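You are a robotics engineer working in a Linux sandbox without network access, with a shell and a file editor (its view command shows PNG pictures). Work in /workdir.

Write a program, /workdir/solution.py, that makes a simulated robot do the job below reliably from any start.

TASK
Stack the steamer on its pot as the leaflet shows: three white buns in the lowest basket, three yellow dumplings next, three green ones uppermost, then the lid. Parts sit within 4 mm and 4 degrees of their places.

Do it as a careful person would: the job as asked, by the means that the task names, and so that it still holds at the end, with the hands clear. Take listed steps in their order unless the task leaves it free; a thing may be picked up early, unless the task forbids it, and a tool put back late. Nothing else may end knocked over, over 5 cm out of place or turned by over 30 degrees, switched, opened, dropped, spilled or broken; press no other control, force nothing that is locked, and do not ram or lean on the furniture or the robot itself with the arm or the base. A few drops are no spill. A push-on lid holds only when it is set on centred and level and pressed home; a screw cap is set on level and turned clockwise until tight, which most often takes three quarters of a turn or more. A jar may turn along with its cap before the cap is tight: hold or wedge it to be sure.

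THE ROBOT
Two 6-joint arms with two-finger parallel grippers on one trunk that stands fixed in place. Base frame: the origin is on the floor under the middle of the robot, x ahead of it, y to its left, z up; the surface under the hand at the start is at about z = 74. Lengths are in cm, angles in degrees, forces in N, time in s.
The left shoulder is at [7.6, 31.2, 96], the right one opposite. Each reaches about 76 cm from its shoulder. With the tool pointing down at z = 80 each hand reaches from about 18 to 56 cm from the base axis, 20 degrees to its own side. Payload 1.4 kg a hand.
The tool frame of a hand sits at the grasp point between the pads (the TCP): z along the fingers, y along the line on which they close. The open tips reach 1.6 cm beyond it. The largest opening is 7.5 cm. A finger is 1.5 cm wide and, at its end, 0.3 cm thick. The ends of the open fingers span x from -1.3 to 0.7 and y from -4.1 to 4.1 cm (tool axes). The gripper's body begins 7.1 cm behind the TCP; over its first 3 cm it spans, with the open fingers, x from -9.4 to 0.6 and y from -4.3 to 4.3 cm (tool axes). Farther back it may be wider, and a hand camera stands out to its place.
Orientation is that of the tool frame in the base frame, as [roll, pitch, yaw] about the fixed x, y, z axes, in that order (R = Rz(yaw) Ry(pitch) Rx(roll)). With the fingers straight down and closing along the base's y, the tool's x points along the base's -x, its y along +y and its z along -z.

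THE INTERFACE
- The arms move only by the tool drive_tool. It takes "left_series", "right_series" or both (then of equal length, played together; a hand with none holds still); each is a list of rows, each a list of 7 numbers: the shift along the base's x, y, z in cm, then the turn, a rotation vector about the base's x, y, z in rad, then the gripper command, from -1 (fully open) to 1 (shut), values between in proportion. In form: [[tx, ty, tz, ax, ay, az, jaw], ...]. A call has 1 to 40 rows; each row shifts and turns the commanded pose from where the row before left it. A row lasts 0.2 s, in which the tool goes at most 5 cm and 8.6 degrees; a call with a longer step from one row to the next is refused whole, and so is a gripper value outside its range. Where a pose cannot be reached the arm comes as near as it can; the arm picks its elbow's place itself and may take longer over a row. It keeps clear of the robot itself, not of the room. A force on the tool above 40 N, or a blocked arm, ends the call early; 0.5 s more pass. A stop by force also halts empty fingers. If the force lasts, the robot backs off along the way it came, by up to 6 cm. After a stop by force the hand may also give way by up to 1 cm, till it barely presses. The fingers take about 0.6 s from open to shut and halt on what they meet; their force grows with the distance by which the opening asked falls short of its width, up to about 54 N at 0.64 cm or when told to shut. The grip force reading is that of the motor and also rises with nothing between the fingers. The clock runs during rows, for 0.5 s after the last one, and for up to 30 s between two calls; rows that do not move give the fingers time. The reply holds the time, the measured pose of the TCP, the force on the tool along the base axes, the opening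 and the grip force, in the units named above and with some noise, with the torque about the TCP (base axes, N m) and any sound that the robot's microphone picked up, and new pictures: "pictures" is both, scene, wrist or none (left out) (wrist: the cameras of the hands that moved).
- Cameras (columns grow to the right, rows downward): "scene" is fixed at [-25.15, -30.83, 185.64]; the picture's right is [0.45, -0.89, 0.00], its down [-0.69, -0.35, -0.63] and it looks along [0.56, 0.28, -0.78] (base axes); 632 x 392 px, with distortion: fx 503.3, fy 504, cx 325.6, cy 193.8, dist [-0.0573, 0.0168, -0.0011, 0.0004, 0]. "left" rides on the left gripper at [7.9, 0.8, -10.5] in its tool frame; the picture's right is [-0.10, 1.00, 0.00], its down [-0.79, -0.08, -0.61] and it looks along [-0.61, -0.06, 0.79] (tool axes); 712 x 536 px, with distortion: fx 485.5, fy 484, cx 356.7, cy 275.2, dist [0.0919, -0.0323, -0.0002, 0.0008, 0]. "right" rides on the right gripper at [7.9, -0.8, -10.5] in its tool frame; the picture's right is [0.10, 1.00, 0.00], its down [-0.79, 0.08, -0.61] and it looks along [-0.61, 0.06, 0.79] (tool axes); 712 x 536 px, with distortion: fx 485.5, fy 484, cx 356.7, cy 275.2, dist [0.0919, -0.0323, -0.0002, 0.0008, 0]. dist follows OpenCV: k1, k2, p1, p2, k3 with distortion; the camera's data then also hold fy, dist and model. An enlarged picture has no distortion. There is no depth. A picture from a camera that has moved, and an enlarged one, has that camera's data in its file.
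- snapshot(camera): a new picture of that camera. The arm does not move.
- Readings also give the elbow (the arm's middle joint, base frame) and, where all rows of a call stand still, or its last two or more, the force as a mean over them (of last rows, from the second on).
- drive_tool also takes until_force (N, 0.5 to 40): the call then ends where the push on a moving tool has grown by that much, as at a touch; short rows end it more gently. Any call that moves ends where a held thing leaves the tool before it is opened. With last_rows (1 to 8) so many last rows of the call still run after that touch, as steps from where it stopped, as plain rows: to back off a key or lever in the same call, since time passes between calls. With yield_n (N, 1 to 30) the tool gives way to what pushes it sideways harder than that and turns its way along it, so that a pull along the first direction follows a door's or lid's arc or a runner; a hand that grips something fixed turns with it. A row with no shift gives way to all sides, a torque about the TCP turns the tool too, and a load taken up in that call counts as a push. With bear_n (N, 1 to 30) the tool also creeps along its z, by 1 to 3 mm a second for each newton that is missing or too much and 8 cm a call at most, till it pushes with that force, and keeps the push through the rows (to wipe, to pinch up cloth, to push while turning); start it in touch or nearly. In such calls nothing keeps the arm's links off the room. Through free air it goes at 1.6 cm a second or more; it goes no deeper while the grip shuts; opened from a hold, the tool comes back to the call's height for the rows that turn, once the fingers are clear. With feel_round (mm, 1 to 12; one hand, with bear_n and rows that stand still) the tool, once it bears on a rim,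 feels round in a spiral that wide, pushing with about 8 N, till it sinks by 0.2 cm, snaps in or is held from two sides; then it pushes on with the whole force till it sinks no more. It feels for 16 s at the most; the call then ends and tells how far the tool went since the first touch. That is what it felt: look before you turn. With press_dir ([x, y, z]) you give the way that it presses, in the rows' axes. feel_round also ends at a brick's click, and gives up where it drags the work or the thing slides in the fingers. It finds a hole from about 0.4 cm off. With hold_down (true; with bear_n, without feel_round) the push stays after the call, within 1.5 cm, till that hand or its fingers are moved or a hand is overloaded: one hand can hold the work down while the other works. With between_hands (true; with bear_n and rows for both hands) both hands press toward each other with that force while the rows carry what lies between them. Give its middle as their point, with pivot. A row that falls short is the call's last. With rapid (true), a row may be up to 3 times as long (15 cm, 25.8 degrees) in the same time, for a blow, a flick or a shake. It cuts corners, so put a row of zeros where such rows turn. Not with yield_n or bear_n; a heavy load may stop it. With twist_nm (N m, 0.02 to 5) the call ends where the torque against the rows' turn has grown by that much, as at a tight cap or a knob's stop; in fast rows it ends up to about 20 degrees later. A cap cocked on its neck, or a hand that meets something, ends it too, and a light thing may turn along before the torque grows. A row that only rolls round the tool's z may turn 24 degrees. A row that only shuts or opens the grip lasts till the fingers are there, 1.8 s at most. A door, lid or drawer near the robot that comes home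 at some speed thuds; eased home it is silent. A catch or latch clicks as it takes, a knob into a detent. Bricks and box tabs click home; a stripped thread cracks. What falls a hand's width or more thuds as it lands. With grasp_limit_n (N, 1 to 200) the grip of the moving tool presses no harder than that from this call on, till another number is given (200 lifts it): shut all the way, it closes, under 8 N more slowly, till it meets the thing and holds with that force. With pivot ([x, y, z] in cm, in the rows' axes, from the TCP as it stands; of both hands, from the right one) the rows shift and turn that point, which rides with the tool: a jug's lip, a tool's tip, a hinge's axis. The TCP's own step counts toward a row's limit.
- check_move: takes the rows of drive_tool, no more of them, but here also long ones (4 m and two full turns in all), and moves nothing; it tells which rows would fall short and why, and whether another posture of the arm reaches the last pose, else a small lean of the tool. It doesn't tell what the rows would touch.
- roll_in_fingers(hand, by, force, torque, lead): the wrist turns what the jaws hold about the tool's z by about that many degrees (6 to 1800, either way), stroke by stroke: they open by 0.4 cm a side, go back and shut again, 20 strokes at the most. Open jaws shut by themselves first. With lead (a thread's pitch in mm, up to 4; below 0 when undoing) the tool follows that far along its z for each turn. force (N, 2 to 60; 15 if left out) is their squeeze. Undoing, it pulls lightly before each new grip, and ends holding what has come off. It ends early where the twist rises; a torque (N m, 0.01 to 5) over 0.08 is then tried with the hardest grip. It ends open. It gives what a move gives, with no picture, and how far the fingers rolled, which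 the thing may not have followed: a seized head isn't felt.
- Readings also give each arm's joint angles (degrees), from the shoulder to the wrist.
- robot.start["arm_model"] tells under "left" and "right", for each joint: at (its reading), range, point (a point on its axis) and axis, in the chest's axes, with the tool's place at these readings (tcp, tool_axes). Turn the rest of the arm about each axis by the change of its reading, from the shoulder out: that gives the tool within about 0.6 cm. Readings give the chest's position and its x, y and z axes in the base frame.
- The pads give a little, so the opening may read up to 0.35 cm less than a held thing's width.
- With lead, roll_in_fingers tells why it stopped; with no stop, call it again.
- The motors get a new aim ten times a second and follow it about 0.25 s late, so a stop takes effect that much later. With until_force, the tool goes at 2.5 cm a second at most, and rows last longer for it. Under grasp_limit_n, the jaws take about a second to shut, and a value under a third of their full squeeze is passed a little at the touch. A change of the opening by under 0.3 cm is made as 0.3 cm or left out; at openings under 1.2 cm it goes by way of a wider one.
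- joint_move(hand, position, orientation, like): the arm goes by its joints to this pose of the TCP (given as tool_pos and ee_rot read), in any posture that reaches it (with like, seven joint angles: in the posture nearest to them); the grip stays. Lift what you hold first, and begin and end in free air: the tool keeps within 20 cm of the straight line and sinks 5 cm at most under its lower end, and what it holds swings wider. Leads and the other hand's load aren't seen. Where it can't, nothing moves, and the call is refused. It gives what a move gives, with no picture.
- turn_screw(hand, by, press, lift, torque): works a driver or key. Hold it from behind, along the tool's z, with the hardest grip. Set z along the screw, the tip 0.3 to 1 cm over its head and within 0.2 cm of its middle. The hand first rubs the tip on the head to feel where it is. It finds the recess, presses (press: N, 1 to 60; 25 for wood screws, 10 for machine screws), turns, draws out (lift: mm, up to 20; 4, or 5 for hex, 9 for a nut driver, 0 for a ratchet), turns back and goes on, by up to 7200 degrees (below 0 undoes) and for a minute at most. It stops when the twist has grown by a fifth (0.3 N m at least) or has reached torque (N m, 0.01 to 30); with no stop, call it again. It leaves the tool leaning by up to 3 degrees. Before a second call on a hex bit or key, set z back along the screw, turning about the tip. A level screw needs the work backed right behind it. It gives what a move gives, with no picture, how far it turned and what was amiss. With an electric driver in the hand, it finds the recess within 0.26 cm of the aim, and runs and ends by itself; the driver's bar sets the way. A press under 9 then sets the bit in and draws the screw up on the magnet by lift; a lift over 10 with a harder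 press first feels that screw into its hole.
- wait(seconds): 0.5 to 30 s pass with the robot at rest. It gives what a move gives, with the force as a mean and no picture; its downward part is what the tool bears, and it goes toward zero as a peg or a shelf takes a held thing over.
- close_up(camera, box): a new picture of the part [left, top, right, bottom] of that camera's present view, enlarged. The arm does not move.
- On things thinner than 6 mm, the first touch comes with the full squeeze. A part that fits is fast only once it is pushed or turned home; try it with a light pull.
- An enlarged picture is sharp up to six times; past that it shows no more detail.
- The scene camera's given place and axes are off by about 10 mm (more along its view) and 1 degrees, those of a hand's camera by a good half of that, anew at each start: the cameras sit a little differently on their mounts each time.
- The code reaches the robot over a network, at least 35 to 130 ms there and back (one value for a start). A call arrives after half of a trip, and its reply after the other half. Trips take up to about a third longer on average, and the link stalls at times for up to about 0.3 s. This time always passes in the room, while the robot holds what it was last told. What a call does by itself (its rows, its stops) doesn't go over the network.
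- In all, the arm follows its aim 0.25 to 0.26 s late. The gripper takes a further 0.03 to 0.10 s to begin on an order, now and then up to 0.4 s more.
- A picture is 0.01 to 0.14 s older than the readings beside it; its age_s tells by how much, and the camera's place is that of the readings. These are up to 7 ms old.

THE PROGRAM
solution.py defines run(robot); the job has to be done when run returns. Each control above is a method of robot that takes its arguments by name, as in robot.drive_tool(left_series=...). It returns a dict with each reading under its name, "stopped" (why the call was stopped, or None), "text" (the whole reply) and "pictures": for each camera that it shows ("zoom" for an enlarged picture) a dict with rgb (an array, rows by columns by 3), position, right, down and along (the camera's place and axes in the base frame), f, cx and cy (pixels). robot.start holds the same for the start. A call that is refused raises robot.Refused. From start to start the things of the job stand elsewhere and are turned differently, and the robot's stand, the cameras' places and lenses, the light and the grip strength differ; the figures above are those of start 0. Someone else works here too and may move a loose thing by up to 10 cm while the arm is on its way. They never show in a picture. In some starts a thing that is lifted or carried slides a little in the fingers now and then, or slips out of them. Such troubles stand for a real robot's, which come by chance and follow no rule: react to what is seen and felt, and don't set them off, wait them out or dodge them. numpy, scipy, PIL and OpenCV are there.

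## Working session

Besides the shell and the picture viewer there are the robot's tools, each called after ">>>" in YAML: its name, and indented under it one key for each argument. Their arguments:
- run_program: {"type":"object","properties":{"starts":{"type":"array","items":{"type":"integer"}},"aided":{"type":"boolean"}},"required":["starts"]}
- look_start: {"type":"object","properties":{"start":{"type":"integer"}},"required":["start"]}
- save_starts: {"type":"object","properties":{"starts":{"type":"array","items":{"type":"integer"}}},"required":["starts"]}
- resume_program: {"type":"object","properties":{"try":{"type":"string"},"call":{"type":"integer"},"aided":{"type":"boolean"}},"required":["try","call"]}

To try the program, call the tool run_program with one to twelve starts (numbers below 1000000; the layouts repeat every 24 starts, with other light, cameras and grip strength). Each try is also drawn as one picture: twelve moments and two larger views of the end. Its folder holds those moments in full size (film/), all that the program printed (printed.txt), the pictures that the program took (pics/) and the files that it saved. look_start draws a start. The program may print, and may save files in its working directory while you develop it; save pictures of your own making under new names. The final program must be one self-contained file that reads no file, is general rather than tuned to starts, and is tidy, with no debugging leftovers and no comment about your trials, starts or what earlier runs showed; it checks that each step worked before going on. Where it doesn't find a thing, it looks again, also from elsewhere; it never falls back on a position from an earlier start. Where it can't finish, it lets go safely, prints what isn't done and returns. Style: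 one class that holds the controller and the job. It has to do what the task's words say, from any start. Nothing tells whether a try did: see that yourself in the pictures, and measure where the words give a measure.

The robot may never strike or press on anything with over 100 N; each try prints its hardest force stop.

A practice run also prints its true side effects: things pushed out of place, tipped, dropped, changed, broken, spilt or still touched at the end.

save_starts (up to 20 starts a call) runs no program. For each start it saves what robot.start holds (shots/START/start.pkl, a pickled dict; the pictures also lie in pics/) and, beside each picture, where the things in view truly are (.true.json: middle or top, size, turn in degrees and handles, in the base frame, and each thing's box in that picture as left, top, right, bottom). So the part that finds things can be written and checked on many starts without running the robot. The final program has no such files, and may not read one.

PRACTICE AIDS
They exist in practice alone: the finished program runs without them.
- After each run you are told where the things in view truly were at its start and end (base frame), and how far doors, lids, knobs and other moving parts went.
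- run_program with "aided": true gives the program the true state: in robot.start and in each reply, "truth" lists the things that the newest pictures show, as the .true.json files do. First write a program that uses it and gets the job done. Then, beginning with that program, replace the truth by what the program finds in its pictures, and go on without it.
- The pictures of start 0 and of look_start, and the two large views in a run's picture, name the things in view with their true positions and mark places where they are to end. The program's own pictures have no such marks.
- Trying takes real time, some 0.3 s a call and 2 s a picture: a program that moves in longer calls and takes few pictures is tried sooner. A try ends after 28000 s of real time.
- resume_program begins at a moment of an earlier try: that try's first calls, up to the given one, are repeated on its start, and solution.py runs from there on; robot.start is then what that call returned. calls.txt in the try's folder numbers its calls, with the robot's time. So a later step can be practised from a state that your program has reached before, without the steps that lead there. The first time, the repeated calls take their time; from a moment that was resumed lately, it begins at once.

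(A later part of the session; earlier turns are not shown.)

```bash
cd /workdir; cat src/a_head.py; cat src/e_move.py; cat final.sh mk.sh
```

```text
"""Stack the dumpling steamer on its pot as the leaflet shows.

Both hand cameras look at the table. One Kalman filter matches the outlines of the
parts to the pictures and so learns where the parts are and how each arm truly
differs from its readings. Every part is then picked, measured in the hand, set
down and checked, in the order of the leaflet. Lengths are in cm, angles in degrees.
"""
from contextlib import suppress

import cv2
import numpy as np
from numpy.linalg import inv, norm
from scipy.spatial.distance import cdist
from scipy.spatial.transform import Rotation


class Record:
    """A bundle of named values."""

    def __init__(self, **values):
        self.__dict__.update(values)


class Setback(Exception):
    """A step did not work out as planned."""


class Impasse(Exception):
    """The job cannot be finished."""


# ---------------------------------------------------------------- the robot
HANDS = ("left", "right")
OTHER = {"left": "right", "right": "left"}
SIDE = {"left": 1, "right": -1}
UP = np.array([0.0, 0.0, 1.0])
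AXES = np.eye(3)[[2, 1, 1, 1, 0, 2]]
UPPER_ARM, FOREARM, ELBOW_SET = 26.4, np.hypot(6, 24.5), np.arctan2(6, 24.5)
STRETCH = 51.0                                   # shoulder to wrist, just short of straight
JOINT_LOW = np.array([-100, -80, 15, -83, -82, -113])
JOINT_HIGH = np.array([100, 112, 165, 83, 82, 113])
FRICTION = np.array([0.33, 0.2, 0.5, 0.65, 0.58, 0.77])  # how far an unloaded joint trails its aim
DRAG = np.array([0, 0.14, 0.09, 0.35, 1.2, 0])           # and how much farther for each N m on it
DROOP = np.array([0, 0.04, 0.02, 0.1, 0.7, 0])           # how far it gives to each N m of the arm's weight
GIVE = np.array([0.7, 0.7, 0.7, 5.7, 5.7, 5.7])          # and to each N m of a load
DRIFT = np.array([0.03, 0.03, 0.03, 0.05, 0.05, 0.05])   # how far the commanded pose may stray from its record
SHOULDER_LIFT = np.eye(6)[1]
BACKLASH = np.array([0.18, 0.075, 0.02, 0.02, 0.07, 0.05])
LEAD_IN = 1.2 * np.eye(6)[0]                     # a last swing that takes up the backlash of the first joint
LINK_MASSES = ((1, (0, 0, 13), 1.2), (2, (-5, 0, 12), 1.0), (3, (0, 0, 5), 0.45),
               (4, (0, 0, 1), 0.4), (5, (0, 0, 7), 0.7))
FREE_PACE, LADEN_PACE = 4.0, 2.5                 # cm a row
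FULL_OPENING = 7.5
TRUNK_FRONT, TRUNK_TOP = 15.0, 94.0
ARM_MARGIN = 2.0                                 # extra room between the two arms
VIEW_LEAD = 22.0                                 # from the fingers' line to the clear part of the picture
FINGERTIP = (0.55, 0.13, 1.6)                    # x, y beyond the pad, z

# What the filter learns about an arm, six numbers each: usual value and spread.
ARM_ERRORS = {
    "zero": (np.zeros(6), [2, 2, 2, 2.5, 2.5, 2.5]),
    "stand": (np.zeros(6), [1, 1, 1, 1, 1, 1]),
    "mount": (np.zeros(6), [0.5, 0.5, 0.5, 0.7, 0.7, 0.7]),
    "play": (BACKLASH, [0.02, 0.03, 0.03, 0.03, 0.04, 0.04]),
    "sag": ([0, 0.04, 0.03, 0.35, 0.8, 0.5], [0.01, 0.04, 0.04, 0.25, 0.4, 0.3]),
    "wobble": (np.zeros(6), [0.06, 0.06, 0.06, 0.1, 0.1, 0.1]),
    "illusion": (np.zeros(6), [0.1, 0.1, 0.1, 2, 2, 2]),   # how far off a dumpling seems between the fingers
}

# ---------------------------------------------------------------- the parts
TABLE, BOARD_TOP = 74.0, 75.2
FOOT, FLOOR = 0.8, 1.2                           # a basket's foot and slats, above its bottom
WALL = 7.55                                      # radius of the middle of a basket's wall
RING = 3.65                                      # radius on which the dumplings sit
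LAYERS = ("bun", "shumai", "green")

# rings: (radius, height, half that shows it); hull: (radius, height) of a convex body;
# solids: (inner radius, outer radius, bottom, top); spots: (radius, height) showing the tint.
SHAPES = {
    "pot": Record(
        radius=8.3, height=6.0, tint="plain", spots=[(7.8, 6.0)],
        rings=[(8.27, 6.0, "far"), (8.3, 6.0, "near"), (7.35, 5.82, "far face"), (7.42, 5.96, "near face")],
        sides=[], solids=[(7.3, 8.3, 0, 6.0), (0, 7.4, 0, 0.3)]),
    "basket": Record(
        radius=7.9, height=5.8, tint="bamboo", spots=[(7.55, 5.8)],
        rings=[(8.0, 5.8, "far"), (7.97, 5.78, "near"), (7.28, 5.67, "far face"), (7.31, 5.74, "near face"),
               (7.97, 0.77, "near")],
        sides=[(7.95, 1.2, 5.5)], solids=[(7.2, 7.9, FOOT, 5.8), (0, 7.0, 0, FLOOR)]),
    "lid": Record(
        radius=7.9, height=5.9, tint="bamboo", spots=[(5.0, 3.6)],
        rings=[(8.0, 2.93, "far"), (7.98, 2.98, "near"), (7.98, 0.79, "near")],
        sides=[(7.97, 1.1, 2.8)], solids=[(0, 7.9, FOOT, 3.1), (0, 5.0, 0, 3.8), (0, 3.0, 0, 4.1), (0, 1.2, 0, 5.9)]),
    "bun": Record(
        radius=2.3, height=3.4, tint="white", spots=[(1.0, 2.6)], sides=[],
        hull=[(1.5, 0), (2.0, 0.3), (2.22, 0.8), (2.29, 1.35), (2.2, 1.95), (1.76, 2.55), (1.05, 2.97), (0.48, 3.4)],
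        solids=[(0, 2.3, 0, 1.9), (0, 1.8, 0, 2.6), (0, 0.9, 0, 3.4)]),
    "shumai": Record(
        radius=1.85, height=3.2, tint="golden", spots=[(0.8, 3.0)], sides=[],
        hull=[(1.55, 0), (1.77, 0.3), (1.8, 1.0), (1.78, 2.9)],
        solids=[(0, 1.85, 0, 3.2)]),
    "green": Record(
        radius=2.0, height=3.2, tint="green", spots=[(0.9, 2.4)], sides=[],
        hull=[(1.3, 0), (1.75, 0.28), (1.95, 0.75), (2.0, 1.27), (1.92, 1.85), (1.54, 2.4), (0.92, 2.8), (0.42, 3.2)],
        solids=[(0, 2.0, 0, 1.8), (0, 1.6, 0, 2.45), (0, 0.8, 0, 3.2)]),
}
HANDLE = np.array([(8.5, 2.2), (9.6, 2.05), (10.3, 1.3), (10.3, -1.3), (9.6, -2.05), (8.5, -2.2)])
HANDLE_HEIGHT, HANDLE_WIRE = 4.75, 0.33
BOARD_SIZE = np.array([40.0, 12.0])
LEAFLET_BEHIND, LEAFLET_LEAN, LEAFLET_TOP = 13.5, 0.45, 101.0
WORK_AREA = ((16, 94), (-32, 54))

# How a part is held: at which height and where on the fingers, how wide they may read on it and when
# just clear of it, and how hard they grip; its mass (kg).
HOLDS = {
    "basket": Record(height=4.9, pinch=(0, 0, 0), widths=(0.33, 1.05), loose=1.55, force=35, mass=0.09),
    "lid": Record(height=5.25, pinch=(0, 0, 1.0), widths=(1.6, 2.65), loose=3.2, force=25, mass=0.08),
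    "bun": Record(height=1.35, pinch=(0.3, 0, 0.9), widths=(2.8, 4.7), loose=5.1, force=2, mass=0.03),
    "shumai": Record(height=2.1, pinch=(0.3, 0, 0.85), widths=(2.0, 3.8), loose=4.15, force=4, mass=0.02),
    "green": Record(height=1.27, pinch=(0.3, 0, 0.9), widths=(2.3, 4.1), loose=4.5, force=2, mass=0.02),
}
DROPS = (0, 0.4, 0.8)                            # heights over the slats at which a dumpling may be let go
RIM_GAP = 0.35                                   # room that the fingers keep to the basket as they let go
REACH_MARGIN = 0.7                               # a held basket may hang this much farther out than planned
LIFT = 3.5                                       # how far above its grip a hand is clear of a part
PARTS = {"basket": 3, "lid": 1, "pot": 1, "green": 3, "shumai": 3, "bun": 3}

# Tolerances of a trim: shifts along and turns about x, y, z.
ROUGH = (0.25, 0.25, 0.6, 2.5, 2.5, 2.5)
GRASPING = (0.15, 0.15, 0.18, 2.5, 2.5, 2.5)
AIMING = (0.08, 0.08, 0.2, 3, 3, 3)
SETTING = (0.12, 0.12, 0.27, 5, 5, 5)
SEATING = (0.09, 0.09, 0.2, 1.3, 1.3, 1.3)

# How far a placed part may be off: sideways, in height, in tilt and in the turn of its slats.
SOFT_LIMITS, LIMITS, TASK_LIMITS = (0.31, 0.4, 10, 1), (0.28, 0.28, 2.5, 2.3), (0.4, 0.4, 4, 4)

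# Tool poses well above the table: place, heading, tilt.
PARKED = {"left": ((27, 44, 98), 0, 10), "right": ((28, -30, 98), 0, 10)}
SURVEY = {
    "left": (((44, 20, 98), -35, 12), ((50, 30, 94), -70, 15), ((58, 34, 97), 5, 32), ((60, 20, 96), -10, 35),
             ((52, 8, 98), -35, 25), ((36, 8, 95), -75, 12)),
    "right": (((40, 2, 96), 45, 18), ((52, -4, 98), 45, 32), ((42, -14, 97), 0, 14), ((27, -10, 96), 50, 2),
              ((30, 2, 96), 20, 14), ((44, 2, 94), 80, 25)),
}
SEARCH_PLACES = ((50, 16), (36, 0), (60, 30), (74, 34), (76, 16), (62, 2), (48, -14), (28, -10), (36, -24))

OUTLINE_ERROR = np.array([0.03, 0.03, 0.03, 0.2, 0.2, 0.2])
SOFT_OUTLINE_ERROR = np.array([0.05, 0.05, 0.05, 3, 3, 3])

# Spreads of a thing's pose: shifts along x, y, z and tilts about x, y.
STANDING = (1.0, 1.0, 0.02, 0.1, 0.1)            # newly found on a flat top
NUDGED = (0.5, 0.5, 0.05, 0.5, 0.5)              # touched where it stands
SHIFTED = (0.25, 0.25, 0.05, 0.5, 0.5)           # touched in the stack
CARRIED = (0.08, 0.04, 0.08, 0.8, 0.8)           # after a move in the fingers
SLID = (0.7, 0.7, 0.7, 6, 6)                     # after a slide in the fingers, or askew in the stack
TUMBLED = (0.6, 0.6, 0.6, 12, 12)                # newly found, and not upright

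# The tilts at which a dumpling that fell may come to rest, and those of the tool that sets it upright.
RESTS = {"bun": (0, 95, 140), "shumai": (0, 90, 180), "green": (0, 95, 140)}
STRAY_TILTS = np.arange(-48, 61, 4.0)


# ---------------------------------------------------------------- geometry
def frame(shift=(0, 0, 0), turn=(0, 0, 0)):
    """Transforms from shifts and rotation vectors. Like all helpers here, it takes stacks."""
    shift, turn = np.broadcast_arrays(np.asarray(shift, float), np.asarray(turn, float))
    pose = np.zeros(shift.shape[:-1] + (4, 4))
    rotation = Rotation.from_rotvec(np.radians(turn).reshape(-1, 3)).as_matrix()
    pose[..., :3, :3] = rotation.reshape(shift.shape[:-1] + (3, 3))
    pose[..., :3, 3] = shift
    pose[..., 3, 3] = 1
    return pose


def nudge(six):
    return frame(six[..., :3], six[..., 3:])


def spin(axis, angle):
    return frame(turn=np.asarray(angle, float)[..., None] * np.eye(3)[axis])


def apply(pose, points):
    return np.asarray(points) @ np.swapaxes(pose[..., :3, :3], -1, -2) + pose[..., None, :3, 3]


def step(start, end):
    """The shift and the rotation vector, in outer axes, from one pose to another."""
    rotation = end[..., :3, :3] @ np.swapaxes(start[..., :3, :3], -1, -2)
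    turn = Rotation.from_matrix(rotation.reshape(-1, 3, 3)).as_rotvec(degrees=True)
    return np.concatenate([end[..., :3, 3] - start[..., :3, 3], turn.reshape(rotation.shape[:-1])], -1)


def unit(vectors):
    return vectors / np.maximum(norm(vectors, axis=-1, keepdims=True), 1e-9)


def level(angle):
    angle = np.radians(angle)
    return np.stack([np.cos(angle), np.sin(angle), 0 * angle], -1)


def bearing(vector):
    return np.degrees(np.arctan2(vector[..., 1], vector[..., 0]))


def wrap(angle, period=360):
    return (angle + period / 2) % period - period / 2


def grid(*axes):
    return [a.ravel() for a in np.meshgrid(*axes, indexing="ij")]


def tool_pose(place, heading, tilt):
    """Fingers down, then raised by tilt toward heading; the camera hangs below and behind."""
    return frame(place) @ spin(2, heading) @ spin(1, 180 - np.asarray(tilt, float))


# ---------------------------------------------------------------- the arm as it reads
def shoulder(hand):
    return np.array([6.0, 30.0 * SIDE[hand], 96.0])


def links(hand, joints):
    """The frames of the six joints and of the tool."""
    origins = (shoulder(hand), (2, 0, 0), (0, 0, UPPER_ARM), (-6, 0, 24.5), (0, 0, 7.41), (0, 0, 0))
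    frames = [np.eye(4)]
    for i, origin in enumerate(origins):
        frames.append(frames[-1] @ frame(origin, joints[..., i, None] * AXES[i]))
    return frames[1:] + [frames[-1] @ frame((4.4, 0, 16.62))]


def forward(hand, joints):
    return links(hand, joints)[-1]


def inverse(hand, pose):
    """Joint angles for a tool pose, and the room left to the arm's limits (below 0: out of reach)."""
    x_axis, z_axis = pose[..., :3, 0], pose[..., :3, 2]
    wrist = pose[..., :3, 3] - 4.4 * x_axis - 16.62 * z_axis - shoulder(hand)
    swing = bearing(wrist)
    ahead, across = level(swing), level(swing + 90)
    pitch = np.arctan2((z_axis * ahead).sum(-1), z_axis[..., 2]) % (2 * np.pi)
    out = norm(wrist[..., :2], axis=-1) - 2 - 7.41 * np.sin(pitch)
    up = wrist[..., 2] - 7.41 * np.cos(pitch)
    span = np.hypot(out, up)
    bend = np.arccos(np.clip((span ** 2 - UPPER_ARM ** 2 - FOREARM ** 2) / (2 * UPPER_ARM * FOREARM), -1, 1))
    lean = np.arctan2(out, up) - np.arctan2(FOREARM * np.sin(bend), UPPER_ARM + FOREARM * np.cos(bend))
    unrolled = ahead * np.cos(pitch)[..., None] - np.sin(pitch)[..., None] * UP
    roll = np.arctan2((np.cross(unrolled, x_axis) * z_axis).sum(-1), (unrolled * x_axis).sum(-1))
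    yaw = -np.arcsin(np.clip((z_axis * across).sum(-1), -1, 1))
    elbow = bend + ELBOW_SET
    joints = np.degrees(np.stack([np.radians(swing), lean, elbow, pitch - lean - elbow, yaw, roll], -1))
    room = np.minimum(joints - JOINT_LOW, JOINT_HIGH - joints).min(-1) / 5
    return joints, np.minimum(room, STRETCH - span)


def parked(hand):
    return inverse(hand, tool_pose(*PARKED[hand]))[0]


def weight_torques(hand, joints, masses=LINK_MASSES):
    """The torque (N m) that masses on the links, each (link, centre, kg), put on each joint."""
    frames = links(hand, joints)
    torques = np.zeros(joints.shape)
    for link, centre, mass in masses:
        centre = apply(frames[link], [centre])[..., 0, :]
        for j in range(min(link + 1, 6)):
            moment = np.cross(centre - frames[j][..., :3, 3], (0, 0, -0.0981 * mass))
            torques[..., j] += (moment * (frames[j][..., :3, :3] @ AXES[j])).sum(-1)
    return torques


def above(hand, pose, height, tip=0):
    """Tool poses raised by a height and tipped up on the way, as a stretched arm has to lift them."""
    place = pose[..., :3, 3]
    sideways = level(bearing(place - shoulder(hand)) - 90)
    return frame(place + height * UP, np.asarray(0.9 * height + tip)[..., None] * sideways) @ frame(-place) @ pose


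def finger(side, opening):
    """Points on the edges of one wedge-shaped finger, in the tool frame."""
    low, high = np.arange(1.6, -7.1, -0.43), np.r_[np.arange(1.6, -5, -0.4), -5, -6, -7]
    z = np.r_[low, high]
    x = np.r_[0.65 + 0 * low, np.interp(-high, [-1.6, 0.3, 2.4, 3.9, 5, 7], [-0.7, -2.3, -4.4, -6.2, -8.6, -9.4])]
    thickness = np.interp(-z, [-1.6, -0.8, 1.1, 2.5, 7], [0.3, 0.45, 0.52, 1.05, 2.4])
    return np.vstack([np.c_[x, side * (opening / 2 + t), z] for t in (0 * z, thickness)])


# ---------------------------------------------------------------- pictures
def project(view, points):
    """Pixels of points given in the camera's frame."""
    depth = np.maximum(points[..., 2], 1.0)
    x, y = points[..., 0] / depth, points[..., 1] / depth
    k1, k2, p1, p2 = view.distortion[:4]
    r2 = np.minimum(x * x + y * y, 1.5)
    gain = 1 + r2 * (k1 + k2 * r2)
    return np.stack([x * gain + 2 * p1 * x * y + p2 * (r2 + 2 * x * x),
                     y * gain + 2 * p2 * x * y + p1 * (r2 + 2 * y * y)], -1) * view.focal + view.centre


def lookup(image, pixels, *layer):
    """Values of an image (or of layers of a stack of images) at the nearest pixels."""
    rows, columns = image.shape[-2:]
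    return image[(*layer, np.clip(pixels[..., 1] + 0.5, 0, rows - 1).astype(int),
                  np.clip(pixels[..., 0] + 0.5, 0, columns - 1).astype(int))]
< truncated lines 309-358 >
...el(np.arange(0, 360, np.clip(norm(eye) / 6, 2, 5)))
        for radius, height, half in shape.rings:
            ring = outward * radius + (0, 0, height)
            sight = unit(eye - ring)
            keep = (sight * outward).sum(1) * (1 if "near" in half else -1) > 0.02
            if "face" in half:
                keep &= sight[:, 2] > 0.25
            points.append(ring[keep])
            tangents.append(np.cross(UP, outward[keep]))
    for radius, bottom, top in shape.sides:
        heights = np.arange(bottom, top, 0.4)
        if norm(eye[:2]) > max(1.1 * radius, 0.5 * eye[2]):
            for side in (-1, 1):
                angle = bearing(eye) + side * np.degrees(np.arccos(radius / norm(eye[:2])))
                points.append(radius * level(angle) + np.outer(heights, UP))
                tangents.append(np.tile(UP, (len(heights), 1)))
    return np.vstack(points), np.vstack(tangents)


def distance(kind, points):
    """How far points lie outside a part (below 0: inside), in the part's frame."""
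    radius, height = np.hypot(points[..., 0], points[..., 1]), points[..., 2]
    least = np.inf
    for inner, outer, bottom, top in SHAPES[kind].solids:
        out = np.maximum(radius - outer, inner - radius) if inner else radius - outer
        up = np.maximum(height - top, bottom - height)
        least = np.minimum(least, np.hypot(np.maximum(out, 0), np.maximum(up, 0)) + np.minimum(np.maximum(out, up), 0))
    return least


def surface(kind):
    """Points on a part's rims, in its frame."""
    circle = level(np.arange(0, 360, 30.0 if kind in LAYERS else 12.0))
    rims = SHAPES[kind].hull[:4] if kind in LAYERS else [(7.0, 0), (7.9, FOOT), SHAPES[kind].rings[0][:2]]
    return np.vstack([radius * circle + (0, 0, height) for radius, height in rims])


def body_grip(kind, heading, tilt, roll):
    """The tool's pose in the frame of a dumpling or the lid that it holds."""
    hold = HOLDS[kind]
    return tool_pose(hold.height * UP, heading, tilt) @ spin(2, roll) @ frame(np.negative(hold.pinch))


def middle(kind):
    return 0.47 * SHAPES[kind].height * UP


def seat_height(kind, below):
    """How far above a pot's or basket's bottom a part rests in or on it."""
    return FLOOR if kind in LAYERS else SHAPES[below].height - FOOT


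def lowest(kind, pose):
    """The height of a dumpling's lowest point."""
    radii, heights = np.array(SHAPES[kind].hull).T
    return pose[2, 3] + (heights * pose[2, 2] - radii * norm(pose[:2, 2])).min()


def leaning_cost(uprightness):
    """How bad it is to let go of a dumpling that leans, by the cosine of its tilt. A little does not matter."""
    return np.interp(np.degrees(np.arccos(np.clip(uprightness, -1, 1))), (0, 30, 70, 180), (0, 0.3, 2, 4))


def wall_grip(heading, tilt, side):
    """The tool's pose in the frame of a basket whose wall it pinches."""
    height = HOLDS["basket"].height + np.clip(0.02 * (tilt - 45), -0.2, 0.4)
    return tool_pose(WALL * level(heading + 90 * side) + 0.15 * level(heading) + np.outer(height, UP), heading, tilt)


def blocks(kind, points, eye):
    """Which points a part hides from an eye, all in the part's frame."""
    ray = eye - points
    hidden = np.zeros(len(points), bool)
    a, b = (ray[:, :2] ** 2).sum(1) + 1e-9, (ray[:, :2] * points[:, :2]).sum(1)
    for inner, outer, bottom, top in SHAPES[kind].solids:
        radius = (inner + outer) / 2 if inner else outer - 0.15
        root = np.sqrt(np.maximum(b * b - a * ((points[:, :2] ** 2).sum(1) - radius ** 2), 0))
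        enter, leave = (-b - root) / a, (-b + root) / a
        for first, last in ((enter, enter), (leave, leave)) if inner else ((enter, leave),):
            first, last = np.maximum(first, 0), np.minimum(last, 1)
            heights = points[:, 2] + np.array([first, last]) * ray[:, 2]
            hidden |= (root > 0) & (first <= last) & (heights.max(0) > bottom + 0.05) & (heights.min(0) < top - 0.12)
    return hidden


def edge_pixels(view, pose, points, tangents):
    """Pixels of edge points of a part at a pose in the camera's frame, and the normals there."""
    pixels = project(view, apply(pose, points))
    along = unit(project(view, apply(pose, points + 0.05 * tangents)) - pixels)
    return pixels, along[..., ::-1] * (1, -1)


def edge_score(view, maps, poses, points, tangents):
    """For each pose, the summed edge strength under the outline and the number of points in view."""
    normals = edge_pixels(view, poses[len(poses) // 2], points, tangents)[1]
    directions = np.round(bearing(normals) / 22.5).astype(int) % 8
    pixels = project(view, apply(poses, points))
    shown = lookup(view.clear, pixels) > 0
    return (lookup(maps, pixels, directions) * shown).sum(1) / 255, shown.sum(1)


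def trace(view, pixels, normals, reach):
    """How far along each normal the picture's edge lies, and whether there is one."""
    offsets = np.arange(-reach - 1, reach + 1.1, 0.5)
    line = pixels[:, None] + offsets[:, None] * normals[:, None]
    along = normals[:, None, ::-1] * (1, -1)
    colours = sum(cv2.remap(view.soft, (line + k * along).astype(np.float32), None, cv2.INTER_LINEAR)
                  for k in (-2, 0, 2)) / 3
    slope, offsets = norm(colours[:, 2:] - colours[:, :-2], axis=2), offsets[1:-1]
    peaks = (slope[:, 1:-1] >= slope[:, :-2]) & (slope[:, 1:-1] >= slope[:, 2:])
    best = np.argmax(peaks * slope[:, 1:-1] * np.exp(-0.5 * (offsets[1:-1] / reach) ** 2), 1)
    rows = np.arange(len(pixels))
    before, at, after = (slope[rows, best + k] for k in range(3))
    shift = 0.25 * (before - after) / np.minimum(before - 2 * at + after, -1e-6)
    return offsets[best + 1] + np.clip(shift, -0.25, 0.25), peaks[rows, best] & (at > view.grain)


    # ------------------------------------------------------------ moving
    def take_in(self, reply, hand=None, path=()):
        """Note a reply's readings. The slack in a joint's gear follows the way that it last went."""
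        posture = {}
        for name in HANDS:
            joints, slack = self.read_joints(reply, name), self.posture[name].slack
            stops = [self.posture[name].joints, *(path[:-1] if name == hand else ()), joints]
            for change in np.diff(stops, axis=0):
                slack = np.clip(slack - change / BACKLASH, -1, 1)
            posture[name] = Record(joints=joints, slack=slack, opening=reply[name + "_gripper_width"])
        self.assume(posture)

    def series(self, hand, rows):
        jaw = self.arms[hand].jaw
        return {hand + "_series": [[*row[:3].tolist(), *np.radians(row[3:]).tolist(), jaw] for row in rows]}

    def play(self, hand, rows, path=(), **options):
        """Send rows to a hand. Whatever ends them early is a setback."""
        for first in range(0, len(rows), 40):
            reply = self.robot.drive_tool(**self.series(hand, rows[first:first + 40]), **options)
            self.take_in(reply, hand, path)
            short = reply["stopped"] or "short by" in reply["text"]
            if short: print("SHORT", self.robot.n, reply["stopped"], [l for l in reply["text"].split("\n") if "short by" in l])  # DEV
            if self.has_lost_load(hand):
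                thing, self.arms[hand].load = self.arms[hand].load, None
                self.realign(hand, reply)
                self.lose(thing)
                raise Setback(f"the {thing.kind} slipped out of the {hand} hand")
            if short:
                self.realign(hand, reply)
                raise Setback(f"the {hand} hand was stopped")

    def realign(self, hand, reply):
        """After a call that ended early, give the arm a known aim again, at which it stays where it is."""
        joints = self.posture[hand].joints
        self.arms[hand].aim = joints + self.lag(hand, joints, np.zeros(6))
        pose = forward(hand, self.arms[hand].aim)
        angles = Rotation.from_matrix(pose[:3, :3]).as_euler("xyz", degrees=True)
        with suppress(self.robot.Refused):
            self.take_in(self.robot.joint_move(hand=hand, position=pose[:3, 3].tolist(), orientation=angles.tolist(),
                                               like=list(reply[hand + "_joint angles"])))

    def has_lost_load(self, hand):
        load = self.arms[hand].load
        return bool(load) and self.posture[hand].opening < HOLDS[load.kind].widths[0]

    def lag(self, hand, joints, way):
        """How far each joint's aim must lie beyond it for it to move that way (0: to stay put)."""
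        arm = self.arms[hand]
        own, load = weight_torques(hand, joints), np.zeros(6)
        if arm.load:
            centre = apply(self.own_pose(arm.load), [2 * UP])[0]
            load = weight_torques(hand, joints, [(6, centre, HOLDS[arm.load.kind].mass)])
        friction = FRICTION + DRAG * abs(own + load) + arm.extra_lag[(way > 0).astype(int), np.arange(6)]
        return way * friction - DROOP * own - GIVE * load

    def learn_lag(self, hand, way):
        """Explain where the joints that moved have stopped: by a drift of the commanded pose, else by friction."""
        arm, joints = self.arms[hand], self.posture[hand].joints
        surprise = abs(way) * np.clip(arm.aim - joints - self.lag(hand, joints, way), -3, 3)
        drifts = inv(step(forward(hand, arm.aim), forward(hand, arm.aim + 0.01 * np.eye(6))).T / 0.01) * DRIFT
        felt = drifts * abs(way)[:, None]
        drift = drifts @ felt.T @ np.linalg.solve(felt @ felt.T + 0.3 ** 2 * np.eye(6), surprise)
        arm.aim = arm.aim - drift
        arm.extra_lag[(way > 0).astype(int), np.arange(6)] += 0.25 * np.clip(way * (surprise - drift), -0.6, 0.6)

    def drive(self, hand, path, pace):
        """Follow joint waypoints at pace (cm a row). Each joint's aim leads it by its lag."""
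        arm = self.arms[hand]
        start = joints = self.posture[hand].joints
        aims = [arm.aim]
        for goal in path:
            way = np.sign(goal - joints) * (abs(goal - joints) > 0.03)
            if way.any():
                ahead, needed = aims[-1] - joints, self.lag(hand, goal, way)
                stuck = (abs(goal - joints) < 1) & (way * (ahead - needed) > 0) & (abs(ahead - needed) < 1.5)
                taut = joints + np.where(stuck, ahead, self.lag(hand, joints, 0.85 * way))
                aims += self.subdivide(hand, aims[-1], taut, 4.5, ease=False)
                aims += self.subdivide(hand, taut, goal + np.where(stuck, ahead, needed), pace, ease=True)
                start, joints = joints, goal
        if len(aims) > 1:
            poses = forward(hand, np.array(aims + aims[-1:]))
            arm.aim = aims[-1]
            self.play(hand, step(poses[:-1], poses[1:]), path)
            moved = self.posture[hand].joints - start
            self.learn_lag(hand, np.sign(moved) * (abs(moved) > (0.25 if len(path) == 1 else 1.5)))

    @staticmethod
    def subdivide(hand, start, end, pace, ease):
        """Aims from start to end, one a row."""
        shares = np.linspace(0, 1, 41)
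        poses = forward(hand, start + shares[:, None] * (end - start))
        steps = step(poses[:-1], poses[1:])
        rows = np.r_[0, np.cumsum(np.maximum(norm(steps[:, :3], axis=1), norm(steps[:, 3:], axis=1) / 1.8))] / pace
        times = np.linspace(0, 1, int(rows[-1] * (1.5 if ease else 1)) + 2)[1:]
        if ease:
            times = times ** 2 * (3 - 2 * times)
        return [start + share * (end - start) for share in np.interp(times * rows[-1], rows, shares)]

    def travel(self, hand, joints):
        """Go a long way. If the other arm is in the way and free, it is parked first."""
        try:
            path = self.route(hand, joints)
        except Setback:
            if self.arms[OTHER[hand]].load:
                raise
            self.park(OTHER[hand])
            path = self.route(hand, joints)
        self.drive(hand, path, LADEN_PACE if self.arms[hand].load else FREE_PACE)

    def park(self, hand):
        self.drive(hand, self.route(hand, parked(hand)), FREE_PACE)

    def slide(self, hand, *poses):
        """Go a short way, slowly and straight."""
        self.drive(hand, self.solve(hand, np.array(poses))[0], 0.8)

    def sunk(self, hand, goal, point):
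        """The joints at which the shoulder alone has lowered a point of the tool to the height of its goal."""
        joints = self.posture[hand].joints
        for _ in range(2):
            heights = apply(self.tool(hand, joints=joints + np.outer((0, 1), SHOULDER_LIFT)), [point])[:, 0, 2]
            joints = joints + SHOULDER_LIFT * (apply(goal, [point])[0, 2] - heights[0]) / (heights[1] - heights[0])
        return joints

    def settle(self, hand, goal, tolerance, point=(0, 0, 0), tries=6, hovering=False):
        """Trim a point of the tool onto its goal, or, hovering, to where the shoulder will lower it onto it.

        Shoulder and elbow move in jerks, so they are used last.
        """
        for _ in range(tries):
            joints = self.sunk(hand, goal, point) if hovering else self.posture[hand].joints
            poses = self.tool(hand, joints=joints + 0.1 * np.eye(7, 6, -1)) @ frame(point)
            error = step(poses[0], goal @ frame(point)) / tolerance
            if abs(error).max() < 1:
                return True
            for used in ((1, hovering, 0, 1, 1, 1), (1, 1, 0, 1, 1, 1), (1, 1, 1, 1, 1, 1)):
                slopes = step(poses[0], poses[1:]).T / 0.1 / np.array(tolerance)[:, None] * used
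                change = np.linalg.solve(slopes.T @ slopes + 0.05 * np.eye(6), slopes.T @ error)
                if abs(error - slopes @ change).max() < 0.7:
                    break
            change[abs(slopes * change).max(0) < 0.3] = 0
            change *= min(1, 5 / (abs(change).max() + 1e-9))
            if hovering and abs(change[1]) < 0.4:
                change[1] = 0
            change += (change != 0) * BACKLASH * (self.posture[hand].slack + np.sign(change))
            self.drive(hand, [self.posture[hand].joints + change], 0.6)
        return False

    def open(self, hand, opening):
        self.arms[hand].jaw = max(1 - 2 * opening / FULL_OPENING, -1.0)
        self.arms[hand].load = None
        self.play(hand, np.zeros((3, 6)))

    def close(self, hand, kind):
        """Shut the fingers in one go with a limited force. Returns the width at which they halt."""
        self.arms[hand].jaw = 1.0
        self.play(hand, np.zeros((18, 6)), grasp_limit_n=HOLDS[kind].force)
        return self.posture[hand].opening

    def look(self, hand):
        self.take_in(self.robot.wait(seconds=0.5))
        return self.study(self.develop(hand, self.robot.snapshot(camera=hand)["pictures"][hand]))

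#!/bin/bash
cd /workdir; cat src/[a-y]_*.py | grep -v '# DEV' > ${1:-solution.py}; python -c "import ast;ast.parse(open('${1:-solution.py}').read())"
#!/bin/bash
# usage: mk.sh [experiment file]
cd /workdir; cat src/[a-y]_*.py src/z_dev.py $1 > solution.py; python -c "import ast;ast.parse(open('solution.py').read())"
```

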